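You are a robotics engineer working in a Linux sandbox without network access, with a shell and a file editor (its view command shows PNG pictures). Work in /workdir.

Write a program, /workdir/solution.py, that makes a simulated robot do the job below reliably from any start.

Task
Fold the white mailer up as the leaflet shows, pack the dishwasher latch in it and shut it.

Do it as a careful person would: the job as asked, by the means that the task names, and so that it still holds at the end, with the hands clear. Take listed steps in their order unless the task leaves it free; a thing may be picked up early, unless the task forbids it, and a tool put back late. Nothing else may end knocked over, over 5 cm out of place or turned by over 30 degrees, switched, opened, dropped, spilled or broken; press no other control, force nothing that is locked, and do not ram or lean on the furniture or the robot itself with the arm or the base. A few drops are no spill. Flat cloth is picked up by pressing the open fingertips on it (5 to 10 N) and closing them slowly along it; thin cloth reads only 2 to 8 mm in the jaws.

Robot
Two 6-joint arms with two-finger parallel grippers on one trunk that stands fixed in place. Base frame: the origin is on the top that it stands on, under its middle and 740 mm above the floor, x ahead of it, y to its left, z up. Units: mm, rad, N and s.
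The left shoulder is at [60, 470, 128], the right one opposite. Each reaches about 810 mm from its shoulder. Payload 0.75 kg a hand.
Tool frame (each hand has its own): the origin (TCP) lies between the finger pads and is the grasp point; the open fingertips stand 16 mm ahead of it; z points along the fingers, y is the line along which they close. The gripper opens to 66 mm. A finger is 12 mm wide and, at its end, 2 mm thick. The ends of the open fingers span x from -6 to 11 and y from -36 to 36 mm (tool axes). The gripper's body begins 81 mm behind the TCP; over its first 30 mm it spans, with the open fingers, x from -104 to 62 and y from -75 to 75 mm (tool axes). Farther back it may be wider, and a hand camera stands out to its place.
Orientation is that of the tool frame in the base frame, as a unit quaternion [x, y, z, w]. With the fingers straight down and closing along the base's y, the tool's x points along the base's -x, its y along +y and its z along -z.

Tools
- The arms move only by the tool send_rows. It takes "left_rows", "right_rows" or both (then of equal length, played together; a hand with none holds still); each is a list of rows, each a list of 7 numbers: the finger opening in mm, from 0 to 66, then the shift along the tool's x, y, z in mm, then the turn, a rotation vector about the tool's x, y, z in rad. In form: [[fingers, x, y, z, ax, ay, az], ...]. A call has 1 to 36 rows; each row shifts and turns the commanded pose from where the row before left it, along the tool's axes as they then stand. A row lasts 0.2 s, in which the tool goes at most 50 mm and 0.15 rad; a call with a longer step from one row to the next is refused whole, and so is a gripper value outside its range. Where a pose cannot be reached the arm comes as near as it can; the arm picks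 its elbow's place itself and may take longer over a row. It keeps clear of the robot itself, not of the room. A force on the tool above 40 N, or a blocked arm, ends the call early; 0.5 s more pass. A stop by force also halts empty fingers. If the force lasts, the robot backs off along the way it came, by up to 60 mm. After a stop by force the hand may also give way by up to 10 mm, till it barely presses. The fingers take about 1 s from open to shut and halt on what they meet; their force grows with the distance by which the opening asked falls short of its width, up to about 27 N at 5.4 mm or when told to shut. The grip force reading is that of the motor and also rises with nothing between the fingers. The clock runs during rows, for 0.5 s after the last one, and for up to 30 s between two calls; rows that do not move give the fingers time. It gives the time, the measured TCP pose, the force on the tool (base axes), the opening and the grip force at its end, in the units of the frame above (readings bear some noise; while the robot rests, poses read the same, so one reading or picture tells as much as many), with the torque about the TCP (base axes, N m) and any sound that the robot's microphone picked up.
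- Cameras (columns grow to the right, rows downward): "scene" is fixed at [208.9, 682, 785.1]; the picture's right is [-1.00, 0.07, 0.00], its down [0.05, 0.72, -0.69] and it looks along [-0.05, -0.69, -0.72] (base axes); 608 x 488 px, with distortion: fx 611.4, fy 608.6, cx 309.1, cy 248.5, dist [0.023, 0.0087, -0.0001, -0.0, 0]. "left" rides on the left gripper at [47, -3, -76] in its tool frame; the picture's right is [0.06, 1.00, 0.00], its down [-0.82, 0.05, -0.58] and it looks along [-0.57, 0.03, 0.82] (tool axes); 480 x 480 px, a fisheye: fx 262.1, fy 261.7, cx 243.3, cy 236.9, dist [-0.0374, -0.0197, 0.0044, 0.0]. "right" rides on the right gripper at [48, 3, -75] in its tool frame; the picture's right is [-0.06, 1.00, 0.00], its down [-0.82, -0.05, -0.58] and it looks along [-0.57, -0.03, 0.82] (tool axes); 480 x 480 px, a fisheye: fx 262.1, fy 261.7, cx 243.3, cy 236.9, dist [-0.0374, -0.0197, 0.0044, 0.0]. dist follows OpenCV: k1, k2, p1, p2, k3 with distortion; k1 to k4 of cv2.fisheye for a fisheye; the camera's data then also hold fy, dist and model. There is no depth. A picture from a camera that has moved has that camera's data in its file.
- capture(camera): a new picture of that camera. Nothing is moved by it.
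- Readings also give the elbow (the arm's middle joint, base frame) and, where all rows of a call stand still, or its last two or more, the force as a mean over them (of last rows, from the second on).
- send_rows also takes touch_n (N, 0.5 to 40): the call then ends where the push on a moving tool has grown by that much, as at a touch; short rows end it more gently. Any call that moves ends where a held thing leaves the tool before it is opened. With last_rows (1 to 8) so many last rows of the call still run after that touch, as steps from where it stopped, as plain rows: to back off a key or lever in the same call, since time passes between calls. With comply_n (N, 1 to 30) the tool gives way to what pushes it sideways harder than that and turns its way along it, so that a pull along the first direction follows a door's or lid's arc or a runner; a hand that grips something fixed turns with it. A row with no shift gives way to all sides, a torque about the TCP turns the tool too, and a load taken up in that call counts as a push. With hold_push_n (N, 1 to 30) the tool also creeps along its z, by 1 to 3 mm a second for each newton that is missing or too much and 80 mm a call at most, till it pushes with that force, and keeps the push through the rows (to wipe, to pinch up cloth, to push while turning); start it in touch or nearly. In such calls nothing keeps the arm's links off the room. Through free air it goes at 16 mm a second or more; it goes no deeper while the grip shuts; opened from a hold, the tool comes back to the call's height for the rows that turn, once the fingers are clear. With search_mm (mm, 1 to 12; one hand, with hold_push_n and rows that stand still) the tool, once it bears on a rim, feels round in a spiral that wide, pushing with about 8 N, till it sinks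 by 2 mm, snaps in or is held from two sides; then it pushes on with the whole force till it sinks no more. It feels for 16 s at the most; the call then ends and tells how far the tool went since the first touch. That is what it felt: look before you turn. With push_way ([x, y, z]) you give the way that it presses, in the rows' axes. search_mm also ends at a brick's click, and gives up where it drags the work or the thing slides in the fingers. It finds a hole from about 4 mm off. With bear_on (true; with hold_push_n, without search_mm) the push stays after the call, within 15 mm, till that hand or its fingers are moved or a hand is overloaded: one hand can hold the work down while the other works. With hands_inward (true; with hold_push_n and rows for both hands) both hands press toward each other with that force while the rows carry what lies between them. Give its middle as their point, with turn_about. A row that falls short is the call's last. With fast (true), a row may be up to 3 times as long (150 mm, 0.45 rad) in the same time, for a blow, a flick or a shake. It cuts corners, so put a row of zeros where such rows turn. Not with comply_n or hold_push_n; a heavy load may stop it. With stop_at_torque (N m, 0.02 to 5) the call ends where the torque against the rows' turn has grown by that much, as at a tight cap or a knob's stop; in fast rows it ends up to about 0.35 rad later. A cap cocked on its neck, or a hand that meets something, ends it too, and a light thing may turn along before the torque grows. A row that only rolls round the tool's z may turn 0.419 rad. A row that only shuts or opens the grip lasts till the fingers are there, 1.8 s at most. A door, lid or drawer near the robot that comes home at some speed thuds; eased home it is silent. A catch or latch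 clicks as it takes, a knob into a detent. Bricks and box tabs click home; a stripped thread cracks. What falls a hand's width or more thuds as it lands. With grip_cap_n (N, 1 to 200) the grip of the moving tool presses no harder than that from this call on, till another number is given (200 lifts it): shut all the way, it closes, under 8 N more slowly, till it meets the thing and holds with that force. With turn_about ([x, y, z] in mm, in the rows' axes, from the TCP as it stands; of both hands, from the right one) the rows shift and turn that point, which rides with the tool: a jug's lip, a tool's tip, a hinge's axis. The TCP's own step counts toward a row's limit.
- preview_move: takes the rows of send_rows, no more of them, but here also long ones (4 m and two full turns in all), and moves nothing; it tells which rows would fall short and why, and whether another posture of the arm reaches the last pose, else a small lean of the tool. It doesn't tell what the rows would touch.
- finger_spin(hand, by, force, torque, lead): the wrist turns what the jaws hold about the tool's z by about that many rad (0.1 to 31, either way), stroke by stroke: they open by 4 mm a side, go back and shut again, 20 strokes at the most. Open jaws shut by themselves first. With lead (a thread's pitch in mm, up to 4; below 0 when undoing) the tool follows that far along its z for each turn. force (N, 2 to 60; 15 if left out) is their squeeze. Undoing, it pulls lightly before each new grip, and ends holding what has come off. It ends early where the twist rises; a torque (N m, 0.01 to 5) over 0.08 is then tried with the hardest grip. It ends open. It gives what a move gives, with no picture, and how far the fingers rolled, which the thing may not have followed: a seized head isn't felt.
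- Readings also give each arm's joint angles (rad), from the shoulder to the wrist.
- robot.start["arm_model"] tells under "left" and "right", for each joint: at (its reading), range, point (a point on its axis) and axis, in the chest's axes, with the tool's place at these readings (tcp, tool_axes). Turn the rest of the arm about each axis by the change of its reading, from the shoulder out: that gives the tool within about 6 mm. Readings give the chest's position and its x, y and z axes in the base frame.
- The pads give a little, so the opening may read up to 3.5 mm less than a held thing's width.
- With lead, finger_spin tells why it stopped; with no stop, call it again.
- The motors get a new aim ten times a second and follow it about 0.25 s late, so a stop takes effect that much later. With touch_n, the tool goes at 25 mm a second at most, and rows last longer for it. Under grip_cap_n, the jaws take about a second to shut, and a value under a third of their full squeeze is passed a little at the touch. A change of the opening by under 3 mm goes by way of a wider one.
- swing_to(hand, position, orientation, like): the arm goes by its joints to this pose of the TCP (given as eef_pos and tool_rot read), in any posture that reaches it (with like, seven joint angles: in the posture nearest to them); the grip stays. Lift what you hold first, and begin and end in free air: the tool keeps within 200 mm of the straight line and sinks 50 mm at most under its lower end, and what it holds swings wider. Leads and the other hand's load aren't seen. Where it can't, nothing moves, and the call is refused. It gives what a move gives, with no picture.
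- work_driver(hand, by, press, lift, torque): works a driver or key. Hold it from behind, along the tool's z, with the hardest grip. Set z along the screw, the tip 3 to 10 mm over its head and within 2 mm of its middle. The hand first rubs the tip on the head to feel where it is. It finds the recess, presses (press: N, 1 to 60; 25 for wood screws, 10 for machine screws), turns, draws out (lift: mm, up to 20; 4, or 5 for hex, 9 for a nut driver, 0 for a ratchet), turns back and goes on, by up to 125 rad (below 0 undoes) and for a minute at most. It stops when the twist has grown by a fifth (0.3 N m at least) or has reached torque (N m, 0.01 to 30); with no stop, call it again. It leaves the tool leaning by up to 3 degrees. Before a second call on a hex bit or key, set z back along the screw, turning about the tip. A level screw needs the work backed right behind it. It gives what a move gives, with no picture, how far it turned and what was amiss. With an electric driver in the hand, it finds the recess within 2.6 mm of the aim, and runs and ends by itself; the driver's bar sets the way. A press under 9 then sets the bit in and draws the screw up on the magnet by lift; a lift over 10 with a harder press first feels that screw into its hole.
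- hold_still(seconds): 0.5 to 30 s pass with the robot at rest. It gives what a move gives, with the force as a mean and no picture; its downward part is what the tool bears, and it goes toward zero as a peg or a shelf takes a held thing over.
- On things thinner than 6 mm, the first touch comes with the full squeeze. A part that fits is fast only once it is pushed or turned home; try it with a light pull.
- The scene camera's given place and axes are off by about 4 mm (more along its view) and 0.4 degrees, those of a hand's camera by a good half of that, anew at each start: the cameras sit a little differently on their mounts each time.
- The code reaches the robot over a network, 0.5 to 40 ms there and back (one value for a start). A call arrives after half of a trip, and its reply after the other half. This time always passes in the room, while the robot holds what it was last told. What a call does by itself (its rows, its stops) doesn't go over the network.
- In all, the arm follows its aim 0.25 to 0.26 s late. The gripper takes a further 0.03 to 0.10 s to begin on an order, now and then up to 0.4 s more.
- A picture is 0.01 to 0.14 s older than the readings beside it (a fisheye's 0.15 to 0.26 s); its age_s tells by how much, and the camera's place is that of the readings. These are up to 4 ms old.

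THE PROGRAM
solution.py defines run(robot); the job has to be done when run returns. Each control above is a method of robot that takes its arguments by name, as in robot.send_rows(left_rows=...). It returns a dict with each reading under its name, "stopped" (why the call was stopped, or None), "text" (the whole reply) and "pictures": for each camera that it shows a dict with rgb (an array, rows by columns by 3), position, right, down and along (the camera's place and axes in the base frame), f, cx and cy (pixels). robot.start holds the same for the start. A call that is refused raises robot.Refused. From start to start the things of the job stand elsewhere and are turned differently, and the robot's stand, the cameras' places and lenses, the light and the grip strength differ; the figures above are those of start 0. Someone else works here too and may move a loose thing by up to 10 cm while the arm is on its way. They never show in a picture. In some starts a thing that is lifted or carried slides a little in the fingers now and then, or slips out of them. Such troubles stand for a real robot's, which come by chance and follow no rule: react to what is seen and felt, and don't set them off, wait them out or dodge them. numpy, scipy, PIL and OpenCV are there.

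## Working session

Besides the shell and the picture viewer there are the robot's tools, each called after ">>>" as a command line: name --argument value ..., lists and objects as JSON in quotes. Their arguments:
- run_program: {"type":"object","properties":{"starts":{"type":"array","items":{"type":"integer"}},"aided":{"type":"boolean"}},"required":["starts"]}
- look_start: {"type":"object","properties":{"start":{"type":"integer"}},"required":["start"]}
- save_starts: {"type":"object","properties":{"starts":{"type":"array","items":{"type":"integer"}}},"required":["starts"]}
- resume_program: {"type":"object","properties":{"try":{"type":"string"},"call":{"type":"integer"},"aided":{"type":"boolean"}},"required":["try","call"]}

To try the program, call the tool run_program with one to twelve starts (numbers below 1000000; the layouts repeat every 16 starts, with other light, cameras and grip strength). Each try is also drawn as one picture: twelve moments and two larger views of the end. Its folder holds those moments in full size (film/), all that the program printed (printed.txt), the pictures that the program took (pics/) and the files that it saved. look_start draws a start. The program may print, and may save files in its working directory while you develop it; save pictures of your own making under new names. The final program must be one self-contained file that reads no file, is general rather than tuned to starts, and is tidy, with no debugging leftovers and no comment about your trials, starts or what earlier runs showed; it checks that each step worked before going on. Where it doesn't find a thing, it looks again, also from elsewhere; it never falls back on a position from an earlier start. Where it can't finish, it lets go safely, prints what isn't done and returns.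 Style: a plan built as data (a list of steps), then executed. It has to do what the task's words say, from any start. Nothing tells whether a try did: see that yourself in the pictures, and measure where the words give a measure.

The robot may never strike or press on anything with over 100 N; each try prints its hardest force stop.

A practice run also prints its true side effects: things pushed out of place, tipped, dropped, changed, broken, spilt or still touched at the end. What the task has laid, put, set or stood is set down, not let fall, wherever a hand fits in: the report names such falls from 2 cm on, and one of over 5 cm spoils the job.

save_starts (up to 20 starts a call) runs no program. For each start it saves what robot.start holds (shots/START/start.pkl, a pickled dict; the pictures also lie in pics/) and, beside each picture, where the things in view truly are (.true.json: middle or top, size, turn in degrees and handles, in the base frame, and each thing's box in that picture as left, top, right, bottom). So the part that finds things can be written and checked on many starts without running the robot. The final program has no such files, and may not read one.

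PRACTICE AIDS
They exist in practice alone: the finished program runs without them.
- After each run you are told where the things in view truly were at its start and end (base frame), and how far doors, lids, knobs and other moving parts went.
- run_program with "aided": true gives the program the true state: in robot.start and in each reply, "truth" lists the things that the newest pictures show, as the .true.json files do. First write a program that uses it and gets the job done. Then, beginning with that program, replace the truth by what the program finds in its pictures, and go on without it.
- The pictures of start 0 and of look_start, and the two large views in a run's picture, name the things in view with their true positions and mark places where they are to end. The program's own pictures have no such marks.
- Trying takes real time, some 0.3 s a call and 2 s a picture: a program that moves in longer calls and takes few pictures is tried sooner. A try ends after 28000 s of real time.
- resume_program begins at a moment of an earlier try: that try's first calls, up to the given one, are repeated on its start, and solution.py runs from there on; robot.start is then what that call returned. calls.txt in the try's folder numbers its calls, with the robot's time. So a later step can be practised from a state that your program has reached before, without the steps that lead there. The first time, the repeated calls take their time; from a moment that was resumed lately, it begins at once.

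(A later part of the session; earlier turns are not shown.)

```bash
cd /workdir; ls; wc -l src/*; cat src/p3*
```

```text
__pycache__
clr.py
coll.py
core.py
d.sh
dev.py
dry.py
dry2.py
dry3.py
fit0.py
gather.py
geo.py
job.py
kin.py
l.sh
lf.sh
lg.sh
lk.py
ll.sh
mk.sh
model.py
mont.py
pics
rl.sh
runs
shots
solution.py
src
stages.py
start0
t1.py
t10.py
t11.py
t12.py
t13.py
t14.py
t15.py
t16.py
t17.py
t18.py
t19.py
t2.py
t20.py
t21.py
t22.py
t23.py
t3.py
t4.py
t5.py
t6.py
t7.sh
t8.py
t9.py
tmp
vt.py
   95 src/dv.py
  350 src/p1.py
  307 src/p2.py
  176 src/p2b.py
  708 src/p3.py
 1636 total


# ---------------------------------------------------------------- looking and handling

EYE = (47, 0, -76)  # the camera, in tool axes
SIGHT = np.array([-0.2, 0, 0.98])  # a line of sight that passes clear of the fingers
# tilt, azimuth from the arm's own heading, roll and distance, for the left hand
CALIBRATION_VIEWS = [(0, 0, 0, 310), (20, 0, 45, 310), (40, -45, 90, 230), (40, -45, 135, 230), (55, -45, 90, 310),
                     (55, -45, 0, 310), (55, -45, -45, 310), (55, -45, -90, 310), (20, -45, -135, 230),
                     (0, -90, -90, 310)]
SECOND_VIEWS = [(55, 0, 90, 310), (40, -15, 135, 230), (40, -45, 90, 230), (55, -45, 0, 310), (20, -45, -135, 230)]
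# tilt, azimuth and distance of the left hand's views between the steps, the best first
LOOKOUTS = [(36, -125, 400), (40, -110, 390), (46, -95, 380), (52, -80, 370), (58, -70, 380)]


def view(target, R, distance):
    return Pose(target - distance * R @ SIGHT, R, OPEN, at=EYE)


def in_reach(hand, pose):
    return any(leeway(q) > 0.1 and q[2] > 0.45 for q in inverse(hand, pose.tcp, pose.R))


class Job:
    """What is known of the scene, and moves in the mailer's frame.

    Steps are written for the + side, whose 'near' hand is the left one; with side -1 they are mirrored.
    """

    def __init__(self, robot):
        self.robot, self.arms = robot, Arms(robot)
        self.place = self.latch = self.edge = None
        self.shape, self.expected, self.side = {}, {}, 1
        self.series, self.places, self.last_shots = [], [], []

    def hand(self, role):
        return 'left' if (role == 'near') == (self.side > 0) else 'right'

    def name(self, panel):
        """The panel's full name; one that comes in a pair is taken on the near side."""
        return panel if panel in PANELS else panel + ('+' if self.side > 0 else '-')

    def angle(self, panel):
        return self.shape.get(self.name(panel), 0)

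    def folded(self, folds):
        """The present shape with these folds at their usual angles."""
        return {**self.shape, **{self.name(panel): fold.usual for panel, fold in folds.items()}}

    def lies_at(self, place, tolerance):
        return np.all(abs(np.subtract(self.place, place)) < tolerance)

    def world(self, pose, place=None):
        origin, axes = frame(place or self.place)
        return (pose if self.side > 0 else pose.mirrored()).turned(axes).shifted(*origin)

    def go(self, speed=120, **paths):
        self.arms.move(speed, **{self.hand(role): list(map(self.world, path)) for role, path in paths.items()})

    def swing_hand(self, hand, path):
        obstacles = [mailer_points(self.place, shape) for shape in (self.shape, self.expected) if self.place]
        self.arms.swing(hand, path, np.vstack([np.zeros((0, 3)), *obstacles]))

    def stand_aside(self, hand):
        self.swing_hand(hand, [Pose([260, 400 * SIDE[hand], 260], tool(0, 0, 0), OPEN)])

    def swing(self, **paths):
        for role, path in paths.items():
            self.swing_hand(self.hand(role), list(map(self.world, path)))

    def carry(self, speed, goal, **poses):
        """Take the mailer to the goal with the hands at these poses on it."""
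        way = [Place(*np.add(self.place, np.subtract(goal, self.place) * share)) for share in (0.25, 0.5, 0.75, 1)]
        self.arms.move(speed, **{self.hand(role): [self.world(pose, place) for place in way]
                                 for role, pose in poses.items()})
        self.place = goal

    def hold_down(self, role, pose, force=25):
        """From just above, touch the mailer and press on it; less hard if the arm would come too near the trunk."""
        arm = self.arms.arm[self.hand(role)]
        self.go(**{role: [pose.shifted(z=12)]})
        for share in (1, 0.75, 0.5):
            if not arm.pose.push.any():
                self.go(30, **{role: [pose.pressing(2), pose.pressing(force * share)]})
        require(abs(arm.miss()[2]) < 9 and arm.pose.push.any(), 'the holding hand missed its spot')

    def gap(self, role):
        return self.arms.arm[self.hand(role)].gap

    def shots(self, *hands):
        self.arms.wait(0.5)
        return [Shot(self.arms.arm[hand], self.robot.capture(camera=hand)['pictures'][hand]) for hand in hands]

    def to_lookouts(self, skip=0):
        for hand in (self.hand('near'), self.hand('far')):
            target = np.array([self.place.x - 20, self.place.y, 25])
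            views = [view(target, tool(tilt, SIDE[hand] * azimuth, SIDE[hand] * -135), distance)
                     for tilt, azimuth, distance in LOOKOUTS]
            views = [pose for pose in views if in_reach(hand, pose)]
            require(views, f'the {hand} hand has no view of the mailer')
            self.swing_hand(hand, [views[skip % len(views)]])

    def look(self, folds=None):
        """Measure the mailer's place and shape and check the folds; if anything is amiss, look from elsewhere."""
        before, troubles = self.shape, ['the mailer is not seen']
        for attempt in range(3):
            self.to_lookouts(attempt)
            self.last_shots = self.shots(*SIDE)
            found = track(self.last_shots, self.edge, self.place, self.expected, before)
            if found:
                self.place, self.shape = found
                troubles = [f'the {panel} panel rests at {self.angle(panel):.0f} degrees'
                            for panel, fold in (folds or {}).items() if not fold.least < self.angle(panel) < fold.most]
            if not troubles:
                break
        self.expected = self.shape
        require(not troubles, ', '.join(troubles))

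    def back_off(self):
        """Let go of whatever is held and draw both hands out along their fingers and up, as far as they reach."""
        self.arms.settle()
        for hand, arm in self.arms.arm.items():
            self.arms.set_grip(hand, min(OPEN, arm.gap + 14) if arm.gap > 0.7 else 0)
            out = -35 * arm.pose.R[:, 2]
            for shift, ceiling in ((out, 170), (out, 170), ((0, 0, 35), 100), ((0, 0, 35), 100)):
                if arm.pose.p[2] < ceiling:
                    try:
                        self.arms.move(60, **{hand: [arm.pose.shifted(*shift)]})
                    except Failed:
                        self.arms.settle()


# ---------------------------------------------------------------- finding the things

def calibration_series(job, views):
    """Sight the flat blank from many postures of each arm, and calibrate the arms on it."""
    for hand, s in SIDE.items():
        job.stand_aside(OTHER[hand])
        for tilt, azimuth, roll, distance in views:
            origin, axes = frame(job.place)
            target = origin - 20 * axes[:, 0]
            x, y, _ = target - shoulder(hand)
            pose = view(target, tool(tilt, np.degrees(np.arctan2(y, x)) + s * azimuth, s * roll), distance)
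            if in_reach(hand, pose):
                try:
                    job.swing_hand(hand, [pose])
                except Failed:
                    job.arms.settle()
                    continue
                add_sightings(job, job.shots(hand))
    job.to_lookouts()
    misfits = add_sightings(job, job.shots(*SIDE))
    require(len(misfits) and (misfits > 7).sum() < 3, 'the pictures of the blank disagree')


def add_sightings(job, shots):
    misfits = np.array([])
    for shot in shots:
        known = sum(sighting.shot.arm is shot.arm for sighting in sum(job.series, []))
        sighting = sight_blank(shot, [job.place] + [search_blank(shot)[1]] * (known < 3))
        if sighting:
            job.series[-1].append(sighting)
            job.places, misfits = calibrate(job.arms.arm, job.series, job.places)
            job.place = job.places[-1]
    return misfits


def survey(job, attempt):
    """Pictures of the whole table from high up; each attempt looks from elsewhere."""
    x, y, tilt = [(240, 230, -15), (300, 150, -25), (200, 320, -5)][attempt % 3]
    for hand, s in SIDE.items():
        job.swing_hand(hand, [Pose([x, y * s, 310], tool(tilt, 0, 0), OPEN)])
    return job.shots(*SIDE)


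def find_mailer(job):
    for attempt in range(3):
        shots = survey(job, attempt)
        share, job.place = max(map(search_blank, shots))
        if share > 0.4:
            break
    require(share > 0.4, 'the blank is not seen')
    job.series, job.places = [[]], [job.place]
    add_sightings(job, shots)
    calibration_series(job, CALIBRATION_VIEWS)
    shots += [sighting.shot for sighting in job.series[0][-2:]]
    for attempt in range(1, 3):
        job.edge = table_edge(shots)
        if job.edge:
            break
        shots += survey(job, attempt)
    require(job.edge, 'no edge of the table is in reach')
    job.latch = max(map(search_latch, shots))[1]


LATCH_SPOT = Place(90, 290, -45)


def over_latch(place, z, gap):
    return Pose([place.x, place.y, z], tool(0, place.yaw, 0), gap)


def latch_in_box(job):
    return max(search_latch(shot, job.place, 25)[0] for shot in job.last_shots) > 0.38


def latch_on_table(job, shots, near=None):
    """Where the latch lies beside the mailer, whose shaded walls may look as dark; None if it is not seen."""
    share, seen = max(search_latch(shot, near, ignored=shot.covered(job.place, job.shape) if job.shape else 0)
                      for shot in shots)
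    return seen if share > 0.42 else None


def latch_still_there(job):
    """Looks down at the latch and notes where it is now."""
    last, job.latch = job.latch, latch_on_table(job, job.shots('left'), job.latch)
    return job.latch and np.hypot(job.latch.x - last.x, job.latch.y - last.y) < 15


def hover_over_latch(job):
    """Bring the left hand close over the latch, wherever that now lies on the table."""
    for attempt in range(8):
        if not job.latch:
            job.latch = latch_on_table(job, survey(job, attempt))
        else:
            job.swing_hand('left', [over_latch(job.latch, 110, OPEN), over_latch(job.latch, 9, OPEN)])
            if latch_still_there(job):
                last = job.latch
                job.arms.move(80, left=[over_latch(last, 45, OPEN)])
                if latch_still_there(job):
                    return
                job.arms.move(left=[over_latch(last, 110, OPEN)])
    raise Failed('the latch is not seen')


def fetch_latch(job):
    """Pick the latch up and carry it, low over the table, to a spot that is clear of the mailer."""
    hover_over_latch(job)
    job.arms.move(60, left=[over_latch(job.latch, z, OPEN) for z in (35, 9)])
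    job.arms.move(left=[over_latch(job.latch, 9, 0)])
    job.arms.move(60, left=[over_latch(job.latch, 22, 0)])
    require_latch_held(job)
    job.arms.move(80, left=[over_latch(LATCH_SPOT, 22, 0)])
    require_latch_held(job)


def require_latch_held(job):
    require(33 < job.arms.arm['left'].gap < 45, 'the latch is not in the fingers')


# ---------------------------------------------------------------- the steps

def put_latch_aside(job):
    """The hands work low over the table in front, so the latch has to lie farther back."""
    if job.latch.x < 110 and job.latch.y > 190:
        return
    fetch_latch(job)
    job.arms.move(30, left=[over_latch(LATCH_SPOT, 9, 0)])
    require_latch_held(job)
    job.latch = LATCH_SPOT
    job.arms.move(80, left=[over_latch(LATCH_SPOT, z, OPEN) for z in (9, 110)])


def slide_to_edge(job):
    """Both hands press on the blank and slide it till the front wall overhangs the table's edge."""
    shift = np.clip(-130 - job.place.y, 0, 55)  # keeps the right hand away from its own shoulder
    tip = Pose([30, 110, 4], tool(15, -90, -90))
    tips = dict(near=tip.shifted(y=shift), far=tip.mirrored().shifted(y=shift))

    def both(z=0, force=0):
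        return {role: [pose.shifted(z=z).pressing(force)] for role, pose in tips.items()}

    goal = Place(job.edge - np.interp(job.edge, [260, 410], [58, 88]), -165, 0)
    job.swing(**both(70))
    job.go(80, **both(6))
    job.go(30, **both(force=8))
    beyond = Place(*np.add(goal, 0.1 * np.subtract(goal, job.place)))  # the tips slip a little on the card
    job.carry(40, beyond, **{role: pose.pressing(8) for role, pose in tips.items()})
    job.go(30, **both(4))
    job.go(**both(70))
    job.place = goal
    job.look()
    require(job.lies_at(goal, (10, 30, 7)), 'the blank did not come along')


def refine_calibration(job):
    job.series, job.places = [job.series[0], []], [job.places[0], job.place]
    calibration_series(job, SECOND_VIEWS)


def fold_front(job):
    """One hand holds the base down, a finger of the other goes under the overhang and lifts it."""
    def under(angle, reach=42, force=0, tilt=35):
        R = tool(tilt, 180, 90)
        x, z = [56.5, 1.5] + reach * heading(angle) - 1.5 * heading(angle + 90)
        fx, fz = force * heading(angle + 90)
        return Pose([x, 25, z], R, 36, [fx, 0, fz], finger(R, [1, 0, 0], 36))

    holder = Pose([-22, -48, 4], tool(25, 42, 180), OPEN)
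    job.swing(far=[holder.shifted(z=86), holder], near=[under(50, 95, tilt=25), under(-15, 62, tilt=46), under(90)])
    job.hold_down('far', holder)
    job.go(near=[under(12, 64, tilt=42)])
    job.go(40, near=[under(-12, 62, tilt=46), under(-18, 43, tilt=46)])
    job.go(60, near=[under(0, force=2, tilt=46), under(15, force=5, tilt=46), under(30, force=6, tilt=45),
                     *(under(angle, force=7) for angle in range(50, 146, 15)), under(148, force=10)])
    job.arms.wait(25)
    job.go(60, near=[under(angle) for angle in range(140, 60, -15)])
    job.go(near=[under(55, 70), under(65, 100, tilt=20)],
           far=[holder.shifted(z=6), holder.shifted(z=86), holder.shifted(-38, -152, 116)])


def front_grip(angle, reach=36, gap=0):
    """Astride the front wall, which stands at this angle, with the TCP `reach` up from its hinge."""
    x, z = [56.5, 1.5] + reach * heading(angle)
    return Pose([x, 22, z], tool(90 - angle, 180, 90), gap, at=(0, 0, 0))


def side_grip(reach=36, gap=0, x=19):
    """Astride the finished side wall."""
    return Pose([x, 90, reach + 4], tool(0, -90, -90), gap, at=(0, 0, 0))


def rolled(pose, angle, y, rise):
    """The pose turned about a line on the table that runs along x."""
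    return pose.shifted(y=-y).turned(Rx(angle)).shifted(y=y, z=rise)


def move_mailer(job, goal, by, inset=55):
    """Carry the mailer by a standing wall to where both hands reach what comes next."""
    grip = side_grip if by == 'side' else lambda *a: front_grip(job.angle('front'), *a)
    goal = Place(*goal)._replace(x=min(goal[0], job.edge - inset))
< truncated lines 395-470 >
...   beside = against(-25).shifted(y=45)
        job.swing(near=[beside.shifted(z=70), against(0), against(90), against(170)])
        job.go(near=[beside.shifted(z=10), against(-20)])
        job.go(60, near=[against(turn, 2 + (turn > 90)) for turn in (*range(0, 150, 15), farthest)])
        job.arms.wait(10)
        job.go(80, near=[*map(against, range(150, 89, -15)), against(80).shifted(y=90, z=30)])
    behind = Pose([-115, 108, 105], tool(50, -90, 180))  # the back wall has given way: push it upright by the wing
    job.go(near=[behind.shifted(95, 62), behind.shifted(0, 62), behind])
    job.go(60, near=[behind.shifted(63), behind.shifted(30), behind.shifted(30, 62), behind.shifted(115, 92)])
    job.go(far=ABOVE_BASE)


def under_side(angle, reach, force=0, tilt=50, x=10):
    """The outer finger of the open hand under the outer side wall."""
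    R = tool(tilt, -90, -90)
    y, z = [93.4, 1.5] + reach * heading(angle) - 1.5 * heading(angle + 90)
    return Pose([x, y, z], R, OPEN, [0, *force * heading(angle + 90)], finger(R, [0, 1, 0], OPEN))


def crease_side(job, by):
    """With the blank tilted, a finger goes under the side wall; the hand grips it there and creases its top."""
    def grip(*arguments):
        return (side_grip(*arguments) if by == 'side' else front_grip(job.angle('front'), *arguments)).mirrored()

    def astride(wall, top, gap=0, back=-1):
        y, z = [93.4, 1.5] + 51 * heading(wall) + back * heading(top)
        return Pose([10, y, z], tool(90 - top, -90, -90), gap)

    job.arms.clicks = 0
    if job.angle('top') > 28:
        return
    upright = grip() if by == 'side' else front_grip(88).mirrored()
    tilted = rolled(upright, 8, -95, 2) if by == 'side' else rolled(upright, 6, -201, 2)
    job.swing(far=[grip(100, 40), grip()],
              near=[under_side(15, 150, tilt=40), under_side(5, 70), under_side(90, 42, tilt=55), astride(60, 100)])
    job.go(far=[grip(36, 40)], near=[under_side(3, 125)])
    job.go(far=[grip()])
    job.go(40, far=[tilted])
    job.go(60, near=[under_side(5, 75)])
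    job.go(40, far=[upright])
    job.go(far=[upright.but(gap=40), upright.but(gap=40).shifted(z=64)])
    hold_base(job)
    job.go(60, near=[under_side(20, 62, 1), astride(27, 40, 36)])
    job.go(near=[astride(27, 40)])
    job.go(60, near=[astride(22, 65), astride(14, 90), astride(8, 113)])
    job.arms.wait(8)
    job.go(60, near=[astride(20, 108), astride(40, 104), astride(55, 108), astride(35, 96)])
    job.go(near=[astride(28, 88, 36), astride(28, 88, 36, 85)])
    job.go(far=ABOVE_BASE)


def roll_side_over(job):
    """The outer finger raises the side wall, the other rolls its inner half over."""
    def jaws(inner, outer, gap, push):
        dy, dz = np.subtract(inner, outer)
        R, width = tool(np.degrees(np.arctan2(dz, -dy)), -90, -90), np.hypot(dy, dz)
        return Pose([10, *outer], R, width if gap is None else gap, [0, *push], finger(R, [0, 1, 0], width))

    def rolling(wall, bend, outer_reach, inner_reach, gap, push):
        hinge = np.array([93.4, 1.5])
        outer = hinge + outer_reach * heading(wall) + 1.5 * heading(wall - 90)
        knee = hinge + 51 * heading(wall) + 6.7 * heading(wall + min(bend, 100))
        return jaws(knee + inner_reach * heading(wall + bend) + 1.5 * heading(wall + bend - 90), outer, gap, push)

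    def pinch(y, z, gap, force=0):
        return jaws((y - max(gap, 10), z), (y, z), gap, (0, -force))

    def stroke(start, end):
        """Lightly gripped, the inner wall is stroked down toward its slots."""
        job.arms.set_grip(hand, 0, 9)
        job.go(20, near=[pinch(95, start, 0, 14), pinch(95, end, 0, 22)])
        job.arms.wait(1)

    hand, outside = job.hand('near'), under_side(0, 0).but(p=[10, 155, 12])
    job.swing(near=[outside.shifted(y=45, z=90), outside, under_side(88, 42), pinch(96, 9, 27)])
    hold_base(job)
    job.go(near=[outside.shifted(y=45, z=63), outside])
    raised = under_side(88, 43, 6, 60)
    job.go(60, near=[under_side(14, 43), under_side(30, 42, 4), under_side(45, 42, 4), under_side(60, 42, 5),
                     under_side(75, 42, 6, 55), raised, raised.but(gap=46, at=finger(raised.R, [0, 1, 0], 46))])
    job.go(40, near=[rolling(87, 64, 36, 28, 46, (-6, -2)), rolling(86, 82, 30, 29, 46, (-4, -5)),
                     rolling(85, 98, 21, 30, 46, (-3, -7)), rolling(85, 120, 21, 31, None, (-3, -8))])
    job.go(far=ABOVE_BASE)
    # The fingertip stays on the inner wall's face till that is nearly upright: its end would jam on the pad.
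    job.go(40, near=[jaws((69, 32), (96, 21), None, (-3, -6)), jaws((77, 26), (96, 21), None, (-3, -5))])
    stroke(19, 9)
    for z, seconds in ((9, 2), (6, 4), (6, 8)):
        job.go(40, near=[pinch(95, z, 0, 3)])
        job.arms.set_grip(hand, 0)
        job.arms.wait(seconds)
        closed = job.gap('near') < 12
        stroke(z, 3)
        if closed:
            break
    job.go(40, near=[pinch(95, 4, 0, 10)])
    job.arms.set_grip(hand, 24)
    job.go(40, near=[pinch(101, 12, 24), pinch(101, 12, OPEN)], far=[ABOVE_BASE[-1].shifted(y=-50)])
    job.go(near=[pinch(101, 50, OPEN), jaws((48, 100), (108, 72), OPEN, (0, 0))])


def lock_tabs(job):
    """A press on the rolled wall's top drives its tabs home."""
    right = 'far' if job.side > 0 else 'near'  # the right hand has the shorter way to either wall
    for x, y in ((20, 86), (5, 84), (32, 88)):
        if job.arms.clicks:
            break
        on_top = Pose([x, y, 54], Ry(18) @ tool(0, 90 * job.side, 0))
        job.swing(**{right: [on_top.shifted(15, 0, 40), on_top]})
        job.hold_down(right, on_top, 28)
        job.go(**{right: [on_top.shifted(z=6), on_top.shifted(15, 0, 46)]})
    require(job.arms.clicks, 'the tabs did not click home')
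    job.shape = job.expected = job.folded(ROLLED)
    job.look()


def fold_wing(job):
    """A fingertip sweeps the lid's wing far inward, so that it springs back to a little past square."""
    def against(turn, force=0):
        c, s = heading(turn)
        out, turns = np.array([-c, s, 0]), [0, 45, 90, 130, 170]
        lean = 93.5 / np.tan(np.radians(job.angle('back')))
        R = tool(np.interp(turn, turns, [68, 68, 66, 64, 62]), np.interp(turn, turns, [112, 95, 75, 60, 45]) - 180, 180)
        return Pose([-56 - lean + 29 * s, 82 + 29 * c, 95] + 4.5 * out, R, 0, -force * out)

    holder = Pose([4, -25, 4], tool(14, 160, 168))
    above = [holder.shifted(z=6), holder.shifted(z=26), holder.shifted(16, 0, 106)]
    job.swing(far=[above[-1], holder])
    job.hold_down('far', holder)
    job.swing(near=[against(-30).shifted(y=60), against(0), against(90), against(160)])
    job.go(near=[against(-25)])
    job.go(50, near=[against(turn, 6) for turn in (*range(0, 151, 15), 162)])
    job.arms.wait(20)
    job.go(80, near=[*map(against, range(150, 74, -15)), against(75).shifted(y=80)])
    job.go(far=above)


def pack_latch(job):
    def inside(z, gap=0, aside=(0, 0)):
        return job.world(Pose([-2 + 0.2 * (z - 17), 0, z], Ry(15) @ tool(0, -90, 0), gap).shifted(*aside))

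    if latch_in_box(job):
        return
    job.stand_aside('right')
    fetch_latch(job)
    job.arms.move(left=[inside(24, aside=(30, 200))])
    require_latch_held(job)
    job.arms.move(left=[inside(80, aside=(15, 175)), inside(80)])
    require_latch_held(job)
    job.arms.move(40, left=[inside(16)])
    job.latch = None
    job.arms.move(80, left=[inside(16, 48), inside(90, 48), inside(90, OPEN, (15, 60))])
    job.look()
    require(latch_in_box(job), 'the latch is not seen in the box')


ON_RIM = Pose([5, 89, 54], tool(50, -90, -90))
ABOVE_RIM = [ON_RIM.shifted(z=6), ON_RIM.shifted(y=45, z=46)]


def lid_edge(lid):
    """x and z of the hinge between the lid and its tuck flap."""
    return [-56, 52.7] + 110.3 * heading(90 - lid)


def lid_lean(job):
    return job.angle('back') + job.angle('lid') - 90


def crease_lid(job):
    """The hand grips the tuck flap, creases it, and with it the lid's hinge."""
    def astride(tuck, lid=lid_lean(job), gap=0, back=-1, force=0):
        x, z = lid_edge(lid) + back * heading(90 - lid - tuck)
        return Pose([x, -45, z], tool(lid + tuck, 180, 90), gap).pressing(force)

    tuck = job.angle('tuck')
    job.swing(near=[ABOVE_RIM[-1], ON_RIM], far=[astride(tuck + 5, gap=40, back=70), *map(astride, (0, 60, 110))])
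    job.hold_down('near', ON_RIM, 22)
    job.go(far=[astride(tuck + 3, gap=40, back=10), astride(tuck, gap=40)])
    job.go(far=[astride(tuck)])
    job.go(60, far=[astride(turn, force=6) for turn in (30, 60, 95) if turn > tuck])
    job.go(60, far=[astride(100 - lid, lid, force=3) for lid in (10, 20, 30, 40, 48, 58)])
    job.arms.wait(5)
    job.go(80, far=[astride(42, 45), astride(42, 28)])
    job.go(far=[astride(42, 28, 30), astride(42, 28, 30, 60)], near=ABOVE_RIM)


def shut_lid(job):
    """The front finger bends the tuck flap in behind the front wall, then the other presses the lid home."""
    def leaning(tilt):
        return tool(tilt, 180, 90) @ Ry(-15)  # away from the hand on the rim

    def on_lid(lid, clear=0):
        return lid_edge(lid) - 40 * heading(90 - lid) + (1.5 + clear) * heading(180 - lid)

    def guiding(lid, tuck, clear=5, back=0, extra=0):
        down, out = heading(90 - lid - tuck), heading(180 - lid - tuck)
        tip = lid_edge(lid) + 33 * down + 1.5 * out
        dx, dz = tip - on_lid(lid, clear)
        R, gap = leaning(max(-12, np.degrees(np.arctan2(-dz, dx)))), min(OPEN, np.hypot(dx, dz))
        # the force that balances the moments in both creases, within what friction bears
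        tuck_moment, lid_moment = np.clip((tuck - tuck_rest) * 7, 0, 280), np.clip((lid - lid_rest) * 10, 0, 290)
        normal, (c, s) = tuck_moment / 33, heading(tuck)
        shear = np.clip(((lid_moment - tuck_moment) / 110 - normal * c) / s, -0.6 * normal, 0.6 * normal)
        fx, fz = shear * down - normal * out - extra * heading(180 - lid)
        return Pose([tip[0], 8, tip[1]] - back * R[:, 2], R, gap, [fx, 0, fz], finger(R, [1, 0, 0], gap))

    def pressing(lid, force, tilt=0, gap=62, clear=0):
        (x, z), R = on_lid(lid, clear), leaning(tilt)
        return Pose([x, 8, z], R, gap, at=finger(R, [-1, 0, 0], gap)).pressing(force)

    lid_rest, tuck_rest = lid_lean(job), np.clip(job.angle('tuck'), 30, 50)
    path = [guiding(*np.maximum(angles, (lid_rest + 2, tuck_rest + 2)))
            for angles in ((32, 46), (44, 56), (50, 70), (53, 85), (55, 100), (57, 119), (65, 119), (73, 116))]
    path = [guiding(lid_rest, tuck_rest, 8, 45), guiding(lid_rest, tuck_rest, 8, 8), *path,
            guiding(75, 112, -1, extra=3), pressing(79, 6, 8, 50), pressing(83, 7)]
    if lid_rest > 70:  # the flap is in already
        path = [pressing(90, 0, clear=80), pressing(80, 0, clear=12)]
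    job.swing(near=[ABOVE_RIM[-1], ON_RIM], far=path)
    job.hold_down('near', ON_RIM)
    job.go(60, far=path[1:2])
    job.go(40, far=path[2:] + [pressing(90, 14)])
    job.arms.wait(25)
    job.go(40, far=[pressing(90, 0, clear=7)])
    job.go(far=[pressing(90, 0, clear=80)], near=ABOVE_RIM)


# ---------------------------------------------------------------- the plan

# `folds` gives, for each panel that the step folds, the angles that it may rest at afterwards.
# When a step fails, so many steps before it as `redo` says are done again with it.
Step = namedtuple('Step', 'title action side arguments folds redo', defaults=(1, {}, {}, 0))
Fold = namedtuple('Fold', 'least usual most')
WALL, EAR, WING = Fold(65, 85, 110), Fold(55, 90, 125), Fold(75, 95, 130)
BENT, HIDDEN = Fold(-45, -11, 45), Fold(-np.inf, 90, np.inf)
CREASED = {'outer': Fold(5, 19, 80), 'top': Fold(28, 58, 125)}
ROLLED = {'outer': Fold(72, 90, 108), 'top': HIDDEN, 'inner': HIDDEN, 'front ear': HIDDEN, 'back ear': HIDDEN}
TRIES = 3
PLAN = [
    Step('find the mailer and the latch', find_mailer),
    Step('put the latch aside', put_latch_aside),
    Step('slide the blank to the edge of the table', slide_to_edge),
    Step('refine the calibration', refine_calibration),
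    Step('fold the front wall up', fold_front, -1, folds={'front': WALL, 'front ear+': BENT, 'front ear-': BENT}),
    Step('turn the lid to the right hand', move_mailer, -1, dict(goal=(238, -110, 40), by='front', inset=32)),
    Step('fold the back wall up', fold_back, -1, folds={'back': WALL}),
    Step('turn the left side to the hands', move_mailer, -1, dict(goal=(215, -110, -25), by='front')),
    Step('fold the left ears in', fold_ears, 1, folds={'front ear': EAR, 'back ear': EAR}),
    Step('crease the left wall', crease_side, 1, dict(by='front'), CREASED),
    Step('roll the left wall over', roll_side_over, 1, folds=ROLLED),
    Step('lock the left wall', lock_tabs, 1, redo=1),
    Step('turn the right side to the hands', move_mailer, 1, dict(goal=(222, -5, 25), by='side')),
    Step('fold the right ears in', fold_ears, -1, folds={'front ear': EAR, 'back ear': EAR}),
    Step('crease the right wall', crease_side, -1, dict(by='side'), CREASED),
    Step('roll the right wall over', roll_side_over, -1, folds=ROLLED),
    Step('lock the right wall', lock_tabs, -1, redo=1),
    Step('fold the right wing in', fold_wing, -1, folds={'wing': WING}),
    Step('turn the left side to the hands', move_mailer, 1, dict(goal=(195, -35, -25), by='side')),
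    Step('fold the left wing in', fold_wing, 1, folds={'wing': WING}),
    Step('pack the latch', pack_latch),
    Step('crease the lid', crease_lid, folds={'lid': Fold(8, 26, 50), 'tuck': Fold(25, 43, 70)}),
    Step('shut the lid', shut_lid, folds={'lid': Fold(79, 90, 105), 'tuck': HIDDEN}),
]


def perform(job, step):
    job.side = step.side
    job.expected = job.folded(step.folds)
    step.action(job, **step.arguments)
    if step.folds:
        job.look(step.folds)


def recover(job, number, place):
    """Before a step is tried again: free the hands, look, and fetch the mailer back if it has been moved."""
    job.back_off()
    if number > 0:
        job.look()
        placings = [step for step in PLAN[:number + 1] if step.action in (slide_to_edge, move_mailer)]
        if placings and placings[-1] is not PLAN[number] and not job.lies_at(place, (15, 25, 10)):
            perform(job, placings[-1])
    for step in PLAN[number - PLAN[number].redo:number]:
        perform(job, step)


def run(robot):
    job = Job(robot)
    for number, step in enumerate(PLAN):
        place = job.place
        for attempt in range(TRIES):
            try:
                if attempt:
                    recover(job, number, place)
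                perform(job, step)
                break
            except Failed as trouble:
                print(f'Trying to {step.title}: {trouble}.')
        else:
            with suppress(Failed):
                job.back_off()
            print('Not done:', '; '.join(left.title for left in PLAN[number:]))
            return
    print('The latch is packed and the mailer is shut.')
```

```bash
cd /workdir; sed -n 318,400p src/p3.py; cat src/p1.py
```

```text
def side_grip(reach=36, gap=0, x=19):
    """Astride the finished side wall."""
    return Pose([x, 90, reach + 4], tool(0, -90, -90), gap, at=(0, 0, 0))


def rolled(pose, angle, y, rise):
    """The pose turned about a line on the table that runs along x."""
    return pose.shifted(y=-y).turned(Rx(angle)).shifted(y=y, z=rise)


def move_mailer(job, goal, by, inset=55):
    """Carry the mailer by a standing wall to where both hands reach what comes next."""
    grip = side_grip if by == 'side' else lambda *a: front_grip(job.angle('front'), *a)
    goal = Place(*goal)._replace(x=min(goal[0], job.edge - inset))
    job.stand_aside(job.hand('far'))
    job.swing_hand(job.hand('near'), [job.world(grip(110, 38)), job.world(grip()), job.world(grip(), goal)])
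    job.go(near=[grip(36, 38)])
    job.go(near=[grip()])
    job.go(40, near=[grip().shifted(z=8)])
    job.carry(80, goal, near=grip().shifted(z=8))
    job.go(30, near=[grip()])
    job.go(near=[grip(36, 38), grip(110, 38)])
    job.look()
    require(job.lies_at(goal, (15, 15, 7)), 'the mailer did not come along')


def fold_back(job):
    """With the blank tilted by its front wall, a finger goes under the lid and folds the back wall up."""
    def under(angle, force=0, y=None):
        gap, y = np.interp(angle, [20, 80], [OPEN, 36]), y or np.interp(angle, [40, 100], [90, 72])
        R = tool(58, -90, -90) @ Rz(-np.clip(angle, 0, 90))
        c, s = heading(angle)
        up = np.array([s, 0, c])
        slope = np.tan(np.arcsin(heading(58)[0] * max(c, 0)))  # of the finger's flank, which meets the wing's edge
        return Pose([-56.5 - 112 * c, y, 1.5 + 112 * s] - up * (1.5 + (123 - y) * slope), R, gap, force * up,
                    finger(R, -up, gap))

    def low(y, z):
        return under(0).but(p=[-168, y, z])

    def grip(*arguments):
        return front_grip(job.angle('front'), *arguments).mirrored()

    tilted = rolled(grip(), 9, -123, 21)
    job.swing(near=[low(140, 60), low(140, 8), *map(under, range(20, 140, 20))], far=[grip(110, 40), grip(), tilted])
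    job.go(near=[low(140, 8)], far=[grip(36, 40)])
    job.go(far=[grip()])
    job.go(40, far=[tilted])
    job.go(60, near=[low(90, 8), low(90, 14)])
    job.go(40, far=[grip()])
    job.go(far=[grip(36, 40), grip(85, 40)])
    on_base, on_side = Pose([10, -45, 4], tool(20, 80, 180), 40), Pose([17, -122, 4], tool(32, 90, 180), 34)
    job.swing(far=[on_base.shifted(z=96), on_base])
    job.hold_down('far', on_base)
    job.go(60, near=[under(angle, 2) for angle in (20, 40, 60, 82)])
    job.arms.wait(15)
    job.go(60, near=[under(60), under(36)])
    job.go(far=[on_side.shifted(y=77, z=11), on_side.shifted(z=21)])  # makes room for the lid to come over
    job.hold_down('far', on_side)
    job.go(60, near=[under(angle, 2) for angle in (50, 65, 80, 100, 115, 130)] + [under(142, 3)])
    job.arms.wait(25)
    job.go(60, near=[under(angle) for angle in (130, 110, 90, 78)])
    job.go(near=[under(78, y=160)], far=[on_side.shifted(z=6), on_side.shifted(y=-48, z=96)])
    job.go(far=[on_side.shifted(73, -108, 136)])


ON_BASE = Pose([3, -19, 4], tool(25, 118, 195))
ABOVE_BASE = [ON_BASE.shifted(z=6), ON_BASE.shifted(z=26), ON_BASE.shifted(y=-24, z=106)]


def hold_base(job):
    job.swing(far=[ABOVE_BASE[-1], ON_BASE])
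    job.hold_down('far', ON_BASE)


def fold_ears(job):
    """A fingertip sweeps each ear far inward, so that it springs back to square."""
    turns = [0, 45, 90, 130, 170]
    ears = [('front', 1, 157, [75, 80, 85, 95, 110], [32, 32, 34, 36, 42]),
            ('back', -1, 150, [95, 65, 58, 45, 42], [42, 38, 36, 34, 38])]
    hold_base(job)
    for wall, sign, farthest, azimuths, tilts in ears:
        def against(turn, force=0):
"""Fold the white mailer, pack the dishwasher latch in it and shut it.

Lengths are mm, forces N and angles degrees (joint angles rad). The hand cameras find the
mailer, calibrate the arms on it and check every step. PLAN, at the end, lists the steps.
"""
import re
from collections import namedtuple
from contextlib import suppress

import cv2
import numpy as np
from scipy.optimize import least_squares
from scipy.spatial.distance import cdist
from scipy.spatial.transform import Rotation


class Failed(Exception):
    """A step did not do what it should."""


def require(condition, trouble):
    if not condition:
        raise Failed(trouble)


# ---------------------------------------------------------------- geometry

def heading(deg):
    return np.array([np.cos(np.radians(deg)), np.sin(np.radians(deg))])


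def rot(vector):
    return cv2.Rodrigues(np.asarray(vector, float))[0]


def rotvec(matrix):
    return Rotation.from_matrix(matrix).as_rotvec()


def Rx(deg):
    return rot([np.radians(deg), 0, 0])


def Ry(deg):
    return rot([0, np.radians(deg), 0])


def Rz(deg):
    return rot([0, 0, np.radians(deg)])


def tool(tilt, azimuth, roll):
    """Fingers leaning by tilt from straight down toward azimuth; at roll 0 they close level."""
    return Rz(azimuth) @ Ry(180 - tilt) @ Rz(roll)


# ---------------------------------------------------------------- arms

SIDE, OTHER = {'left': 1, 'right': -1}, {'left': 'right', 'right': 'left'}
UPPER_ARM, FOREARM, HAND, ELBOW_BEND = 305.9, 300.0, 200.0, 0.1961
LIMITS = np.array([[-3.05, 3.05], [-1.81, 1.22], [0.04, 3.10], [-3.05, 3.05], [-1.83, 2.19], [-3.05, 3.05]])
JOINT_GIVE = np.radians([0.14, 0.14, 0.25, 0.6, 0.6, 1.0])  # per N m
TIP = np.array([2.5, 0, 16])  # between the fingertips, in tool axes
OPEN, FULL_GRIP = 66, 200
ASIDE = (0.45, -0.05, 1.45)  # shoulder and elbow joints that hold the hand high and out of the way
POLE = np.array([(-0.27 * z, 0, z) for z in range(0, 500, 25)])  # the robot's trunk


def shoulder(hand):
    return np.array([60., 470 * SIDE[hand], 128])


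def chain(hand, q):
    """TCP, tool axes, and a point on each joint's axis with that axis."""
    s = -SIDE[hand]
    base = shoulder(hand)
    R0 = rot([0, 0, s * q[0]])
    elbow = base + R0 @ rot([0, q[1] + ELBOW_BEND, 0])[:, 2] * UPPER_ARM
    R2 = R0 @ rot([0, q[1] + q[2], 0])
    wrist = elbow + R2[:, 2] * FOREARM
    R3 = R2 @ rot([0, 0, s * q[3]])
    R5 = R3 @ rot([0, q[4], 0]) @ rot([0, 0, s * q[5]])
    points = np.array([base, base, elbow, wrist, wrist, wrist])
    axes = np.array([[0, 0, s], R0[:, 1], R0[:, 1], s * R2[:, 2], R3[:, 1], s * R5[:, 2]])
    return wrist + R5[:, 2] * HAND, R5, points, axes


def forward(hand, q):
    return chain(hand, q)[:2]


def inverse(hand, p, R):
    """The postures that put the TCP at p with the axes R."""
    s = -SIDE[hand]
    w = p - R[:, 2] * HAND - shoulder(hand)
    cosine = (w @ w - UPPER_ARM ** 2 - FOREARM ** 2) / (2 * UPPER_ARM * FOREARM)
    if abs(cosine) > 1:
        return []
    bend, azimuth = np.arccos(cosine), np.arctan2(w[1], w[0])
    lean = np.arctan2(np.hypot(w[0], w[1]), w[2]) - np.arctan2(FOREARM * np.sin(bend), UPPER_ARM + FOREARM * cosine)
    W = (rot([0, 0, azimuth]) @ rot([0, lean + bend, 0])).T @ R
    postures = [np.array([s * azimuth, lean - ELBOW_BEND, bend + ELBOW_BEND, s * np.arctan2(k * W[1, 2], k * W[0, 2]),
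                          k * np.arccos(np.clip(W[2, 2], -1, 1)), s * np.arctan2(k * W[2, 1], -k * W[2, 0])])
                for k in (1, -1)]
    return [q for q in postures if leeway(q) >= 0]


def leeway(q):
    return min((q - LIMITS[:, 0]).min(), (LIMITS[:, 1] - q).min())


def nearest(postures, q):
    return min(postures, key=lambda other: abs(other - q).sum())


def slack(hand, q):
    """How far each joint sags under the arm's weight, and how far it sticks by friction."""
    _, R, points, axes = chain(hand, q)
    masses = [(0.8, points[1:3].mean(0), 1), (0.8, points[2:4].mean(0), 3), (0.9, points[3] + R @ [-10, 0, 70], 5)]
    load = np.zeros(6)
    for mass, centre, last in masses:
        arm = centre - points
        load += (np.arange(6) <= last) * mass * 9.8e-3 * (axes[:, 1] * arm[:, 0] - axes[:, 0] * arm[:, 1])
    sag = np.array([0, 0.11, -0.4, 0, 0, 0]) + [0, 0.135, 0.265, 0.75, 0.5, 0] * load
    return np.radians(sag), np.radians([0.28, 0.16 + 0.072 * abs(load[1]), 0.48, 0.17, 0.13, 0.25])


def hull(hand, q, gap):
    """Centres and radii of balls that enclose the hand and the forearm."""
    p, R, points, _ = chain(hand, q)
    half = [(2, gap / 2 + 2, 10, 8), (2, gap / 2 + 8, -15, 17), (2, gap / 2 + 16, -48, 27), (-5, 45, -88, 35)]
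    balls = np.array(half + [(x, -y, z, r) for x, y, z, r in half]
                     + [(-75, 0, -110, 48), (47, 0, -88, 30), (0, 0, -130, 42)])
    return np.vstack([p + balls[:, :3] @ R.T, np.linspace(points[2], points[3], 6)]), np.r_[balls[:, 3], [45] * 6]


def legs(hand, start, end):
    """The swing between two postures, cut into legs that stay near a straight line."""
    track = np.array([forward(hand, q)[0] for q in np.linspace(start, end, 9)])
    bulge = np.linalg.norm(track - np.linspace(track[0], track[-1], 9), axis=1).max()
    if bulge < 170 and track[:, 2].min() > track[[0, -1], 2].min() - 40:
        return [end]
    middle = start + 0.45 * (end - start)
    return legs(hand, start, middle) + legs(hand, middle, end)


class Pose:
    """The tool point `at` lies at p, the tool has the axes R and pushes with `push`."""

    def __init__(self, p, R, gap=0, push=(0, 0, 0), at=TIP):
        self.p, self.R, self.gap = np.array(p, float), R, gap
        self.push, self.at = np.array(push, float), np.array(at, float)

    @property
    def tcp(self):
        return self.p - self.R @ self.at

    def but(self, **changes):
        return Pose(**{**vars(self), **changes})

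    def shifted(self, x=0, y=0, z=0):
        return self.but(p=self.p + [x, y, z])

    def pressing(self, force):
        return self.but(push=(0, 0, -force))

    def turned(self, R):
        return Pose(R @ self.p, R @ self.R, self.gap, R @ self.push, self.at)

    def mirrored(self):
        S = np.diag([1., -1, 1])
        return Pose(S @ self.p, S @ self.R @ S, self.gap, S @ self.push, S @ self.at)

    def toward(self, goal, share):
        start = self.tcp + self.R @ goal.at
        return Pose(start + (goal.p - start) * share, self.R @ rot(rotvec(self.R.T @ goal.R) * share),
                    self.gap + (goal.gap - self.gap) * share, self.push + (goal.push - self.push) * share, goal.at)


def finger(R, direction, gap):
    """The tip of that finger which lies toward the direction, in tool axes."""
    return TIP + [0, np.sign(R[:, 1] @ direction) * gap / 2, 0]


class Arm:
    """Turns wanted poses into commands that allow for sag, friction, load and the joints' offsets."""

    def __init__(self, hand, reply):
        self.hand = hand
        self.offsets = np.zeros(6)  # true minus read joint angles
        self.mount = np.zeros(6)  # true minus given place and turn of the camera
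        self.read(reply)
        self.grip = OPEN if self.gap > 60 else max(0., self.gap)
        self.stay()

    def read(self, reply):
        q = np.delete(reply[self.hand + '_joint angles'], 2)
        R = Rotation.from_quat(reply[self.hand + '_tool_rot']).as_matrix()
        same = nearest(inverse(self.hand, np.array(reply[self.hand + '_eef_pos']), R) or [q], q)
        self.q = (q + same) / 2 if abs(same - q).max() < 0.004 else q
        self.gap = reply[self.hand + '_finger_gap']

    def stay(self):
        """Aim at where the arm is; gives the joint command that keeps it there."""
        p, R = forward(self.hand, self.q + self.offsets)
        return self.aim(Pose(p + R @ TIP, R, self.grip), self.q, np.zeros(6))

    def aim(self, pose, q, drag, wind=0):
        sag, stick = slack(self.hand, q)
        joints = q - sag + stick * drag + wind
        self.pose, self.wanted, self.drag, self.wind = pose, q, drag, wind
        self.command = forward(self.hand, joints)
        return joints

    def row(self, pose):
        postures = inverse(self.hand, pose.tcp, pose.R)
        require(postures, f'the {self.hand} hand cannot reach')
        q = nearest(postures, self.wanted) - self.offsets
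        require(abs(q - self.wanted).max() < 1, f'the {self.hand} wrist is at its limit')
        _, _, points, axes = chain(self.hand, q)
        wind = np.cross(axes, pose.p - points) @ pose.push / 1000 * JOINT_GIVE
        drag = np.clip(self.drag + (q + wind - self.wanted - self.wind) / np.radians(0.08), -1, 1)
        p, R = self.command
        self.aim(pose, q, drag, wind)
        if abs(pose.gap - self.grip) > 3.1 or pose.gap in (0, OPEN):  # smaller changes would open the jaws first
            self.grip = float(np.clip(pose.gap, 0, OPEN))
        return [self.grip, *(R.T @ (self.command[0] - p)).tolist(), *rotvec(R.T @ self.command[1]).tolist()]

    def posture(self, path):
        """The posture for the path's first pose from which the rest is followed best, or None."""
        def merit(q):
            worst, twist = leeway(q), abs(q[3])
            for a, b in zip(path, path[1:]):
                for pose in (a.toward(b, share) for share in (0.25, 0.5, 0.75, 1)):
                    q, before = nearest(inverse(self.hand, pose.tcp, pose.R) or [q + 9], q), q
                    if abs(q - before).max() > 1.3:
                        return -1
                    worst = min(worst, leeway(q))
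            return min(worst, 0.25) - 0.01 * twist
        return max(inverse(self.hand, path[0].tcp, path[0].R), key=merit, default=None)

    def miss(self):
        """Where the tool point is, less where it should be."""
        p, R = forward(self.hand, self.q + self.offsets)
        return p + R @ self.pose.at - self.pose.p


class Arms:
    """Both arms, moved through poses in the base frame."""

    def __init__(self, robot):
        self.robot = robot
        self.arm = {hand: Arm(hand, robot.start) for hand in SIDE}
        self.clicks = 0

    def call(self, control, **arguments):
        try:
            reply = getattr(self.robot, control)(**arguments)
        except self.robot.Refused as refusal:
            raise Failed(f'{control} was refused: {refusal}')
        for arm in self.arm.values():
            arm.read(reply)
        self.clicks += str(reply.get('heard')).count('click')
        return reply

    def wait(self, seconds):
        self.call('hold_still', seconds=seconds)

    def set_grip(self, hand, gap, force=FULL_GRIP):
        """Move the fingers alone; from now on they squeeze with this force at most."""
        arm = self.arm[hand]
        arm.grip, arm.pose = float(gap), arm.pose.but(gap=gap)
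        self.call('send_rows', grip_cap_n=force, **{hand + '_rows': [[arm.grip, 0, 0, 0, 0, 0, 0]]})

    def move(self, speed=120, **paths):
        """Each hand follows its list of poses in straight legs, in step with the other."""
        steps = {hand: [] for hand in paths}
        last = {hand: self.arm[hand].pose for hand in paths}
        for i in range(max(map(len, paths.values()))):
            legs = {hand: (last[hand], path[min(i, len(path) - 1)]) for hand, path in paths.items()}
            need = max(max(np.linalg.norm(b.tcp - a.tcp) / (0.2 * speed), abs(b.gap - a.gap) / 14,
                           np.linalg.norm(rotvec(a.R.T @ b.R)) / min(0.11, 0.002 * speed),
                           np.linalg.norm(b.push - a.push) / 4) for a, b in legs.values())
            count = max(1, int(np.ceil(need - 1e-6)))
            for hand, (a, b) in legs.items():
                steps[hand] += [a.toward(b, (k + 1) / count) for k in range(count)]
                last[hand] = b
        total = len(next(iter(steps.values())))
        for i in range(0, total, 36):
            idle = {hand: [arm.pose] for hand, arm in self.arm.items() if hand not in paths}
            rows = {hand + '_rows': [self.arm[hand].row(pose) for pose in poses[i:i + 36]]
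                    for hand, poses in steps.items()}
            reply = self.call('send_rows', **rows)
            stop, short = reply['stopped'], re.search(r'out of reach.*short by ([\d.]+) mm', reply['text'])
            if stop or short:
                # A flap that brushes both fingers counts as a held thing, so that stop is no failure.
                require(not stop or 'left the tool' in stop, f'the move was stopped: {stop}')
                require(not short or float(short[1]) < 8, 'a pose is out of reach')
                self.settle()
                if idle:
                    self.move(**idle)
                row = re.search(r'row (\d+)', stop or short[0])
                done = i + max(1, int(row[1]) - bool(stop) if row else 1)
                if done < total:
                    self.move(speed, **{hand: poses[done:] for hand, poses in steps.items()})
                return

    def settle(self):
        """After a stop the robot's commanded poses are unknown: set them anew, where the hands are."""
        for hand, arm in self.arm.items():
            self.send_joints(hand, arm.stay())

    def swing(self, hand, path, obstacles):
        """By the joints to the path's first pose, in a posture that suits the rest of it."""
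        arm, goal = self.arm[hand], path[0]
        q = arm.posture(path)
        require(q is not None, f'the {hand} hand cannot reach')
        q = q - arm.offsets
        route = self.route(hand, q, obstacles)
        stations = [arm.q] + [station for a, b in zip(route, route[1:]) for station in legs(hand, a, b)]
        for station in stations[1:-1]:
            self.send_joints(hand, station - slack(hand, station)[0])
        self.send_joints(hand, arm.aim(goal.but(gap=arm.pose.gap), q, np.sign(q - stations[-2])))
        if goal.gap != arm.pose.gap:
            self.move(**{hand: [goal]})

    def route(self, hand, goal, obstacles):
        """The postures on the clearest way to the goal: straight, or by way of the arm drawn up or aside."""
        arm, other = self.arm[hand], self.arm[OTHER[hand]]
        centres, radii = hull(other.hand, other.q + other.offsets, other.gap)
        centres, radii = np.vstack([centres, POLE, obstacles]), np.r_[radii, [25] * len(POLE), [4] * len(obstacles)]

        def clearance(route):
            balls = [hull(hand, q + arm.offsets, arm.gap) for a, b in zip(route, route[1:])
                     for q in np.linspace(a, b, 12)[1:]][:-1]
            return min(min((cdist(own, centres) - size[:, None] - radii).min(), (own[:, 2] - size).min())
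                       for own, size in balls)

        def detours(q):
            return [[], [np.maximum(q - [0, 0.22, 0, 0, 0, 0], LIMITS[:, 0])], [np.r_[ASIDE, q[3:]]]]

        routes = [[arm.q, *first, *second, goal] for first in detours(arm.q) for second in detours(goal)]
        if clearance(routes[0]) > 20:
            return routes[0]
        return max(routes, key=lambda route: min(clearance(route), 20) - 2 * len(route))

    def send_joints(self, hand, joints):
        p, R = forward(hand, joints)
        self.call('swing_to', hand=hand, position=p.tolist(), orientation=Rotation.from_matrix(R).as_quat().tolist(),
                  like=np.insert(joints, 2, 0).tolist())
```

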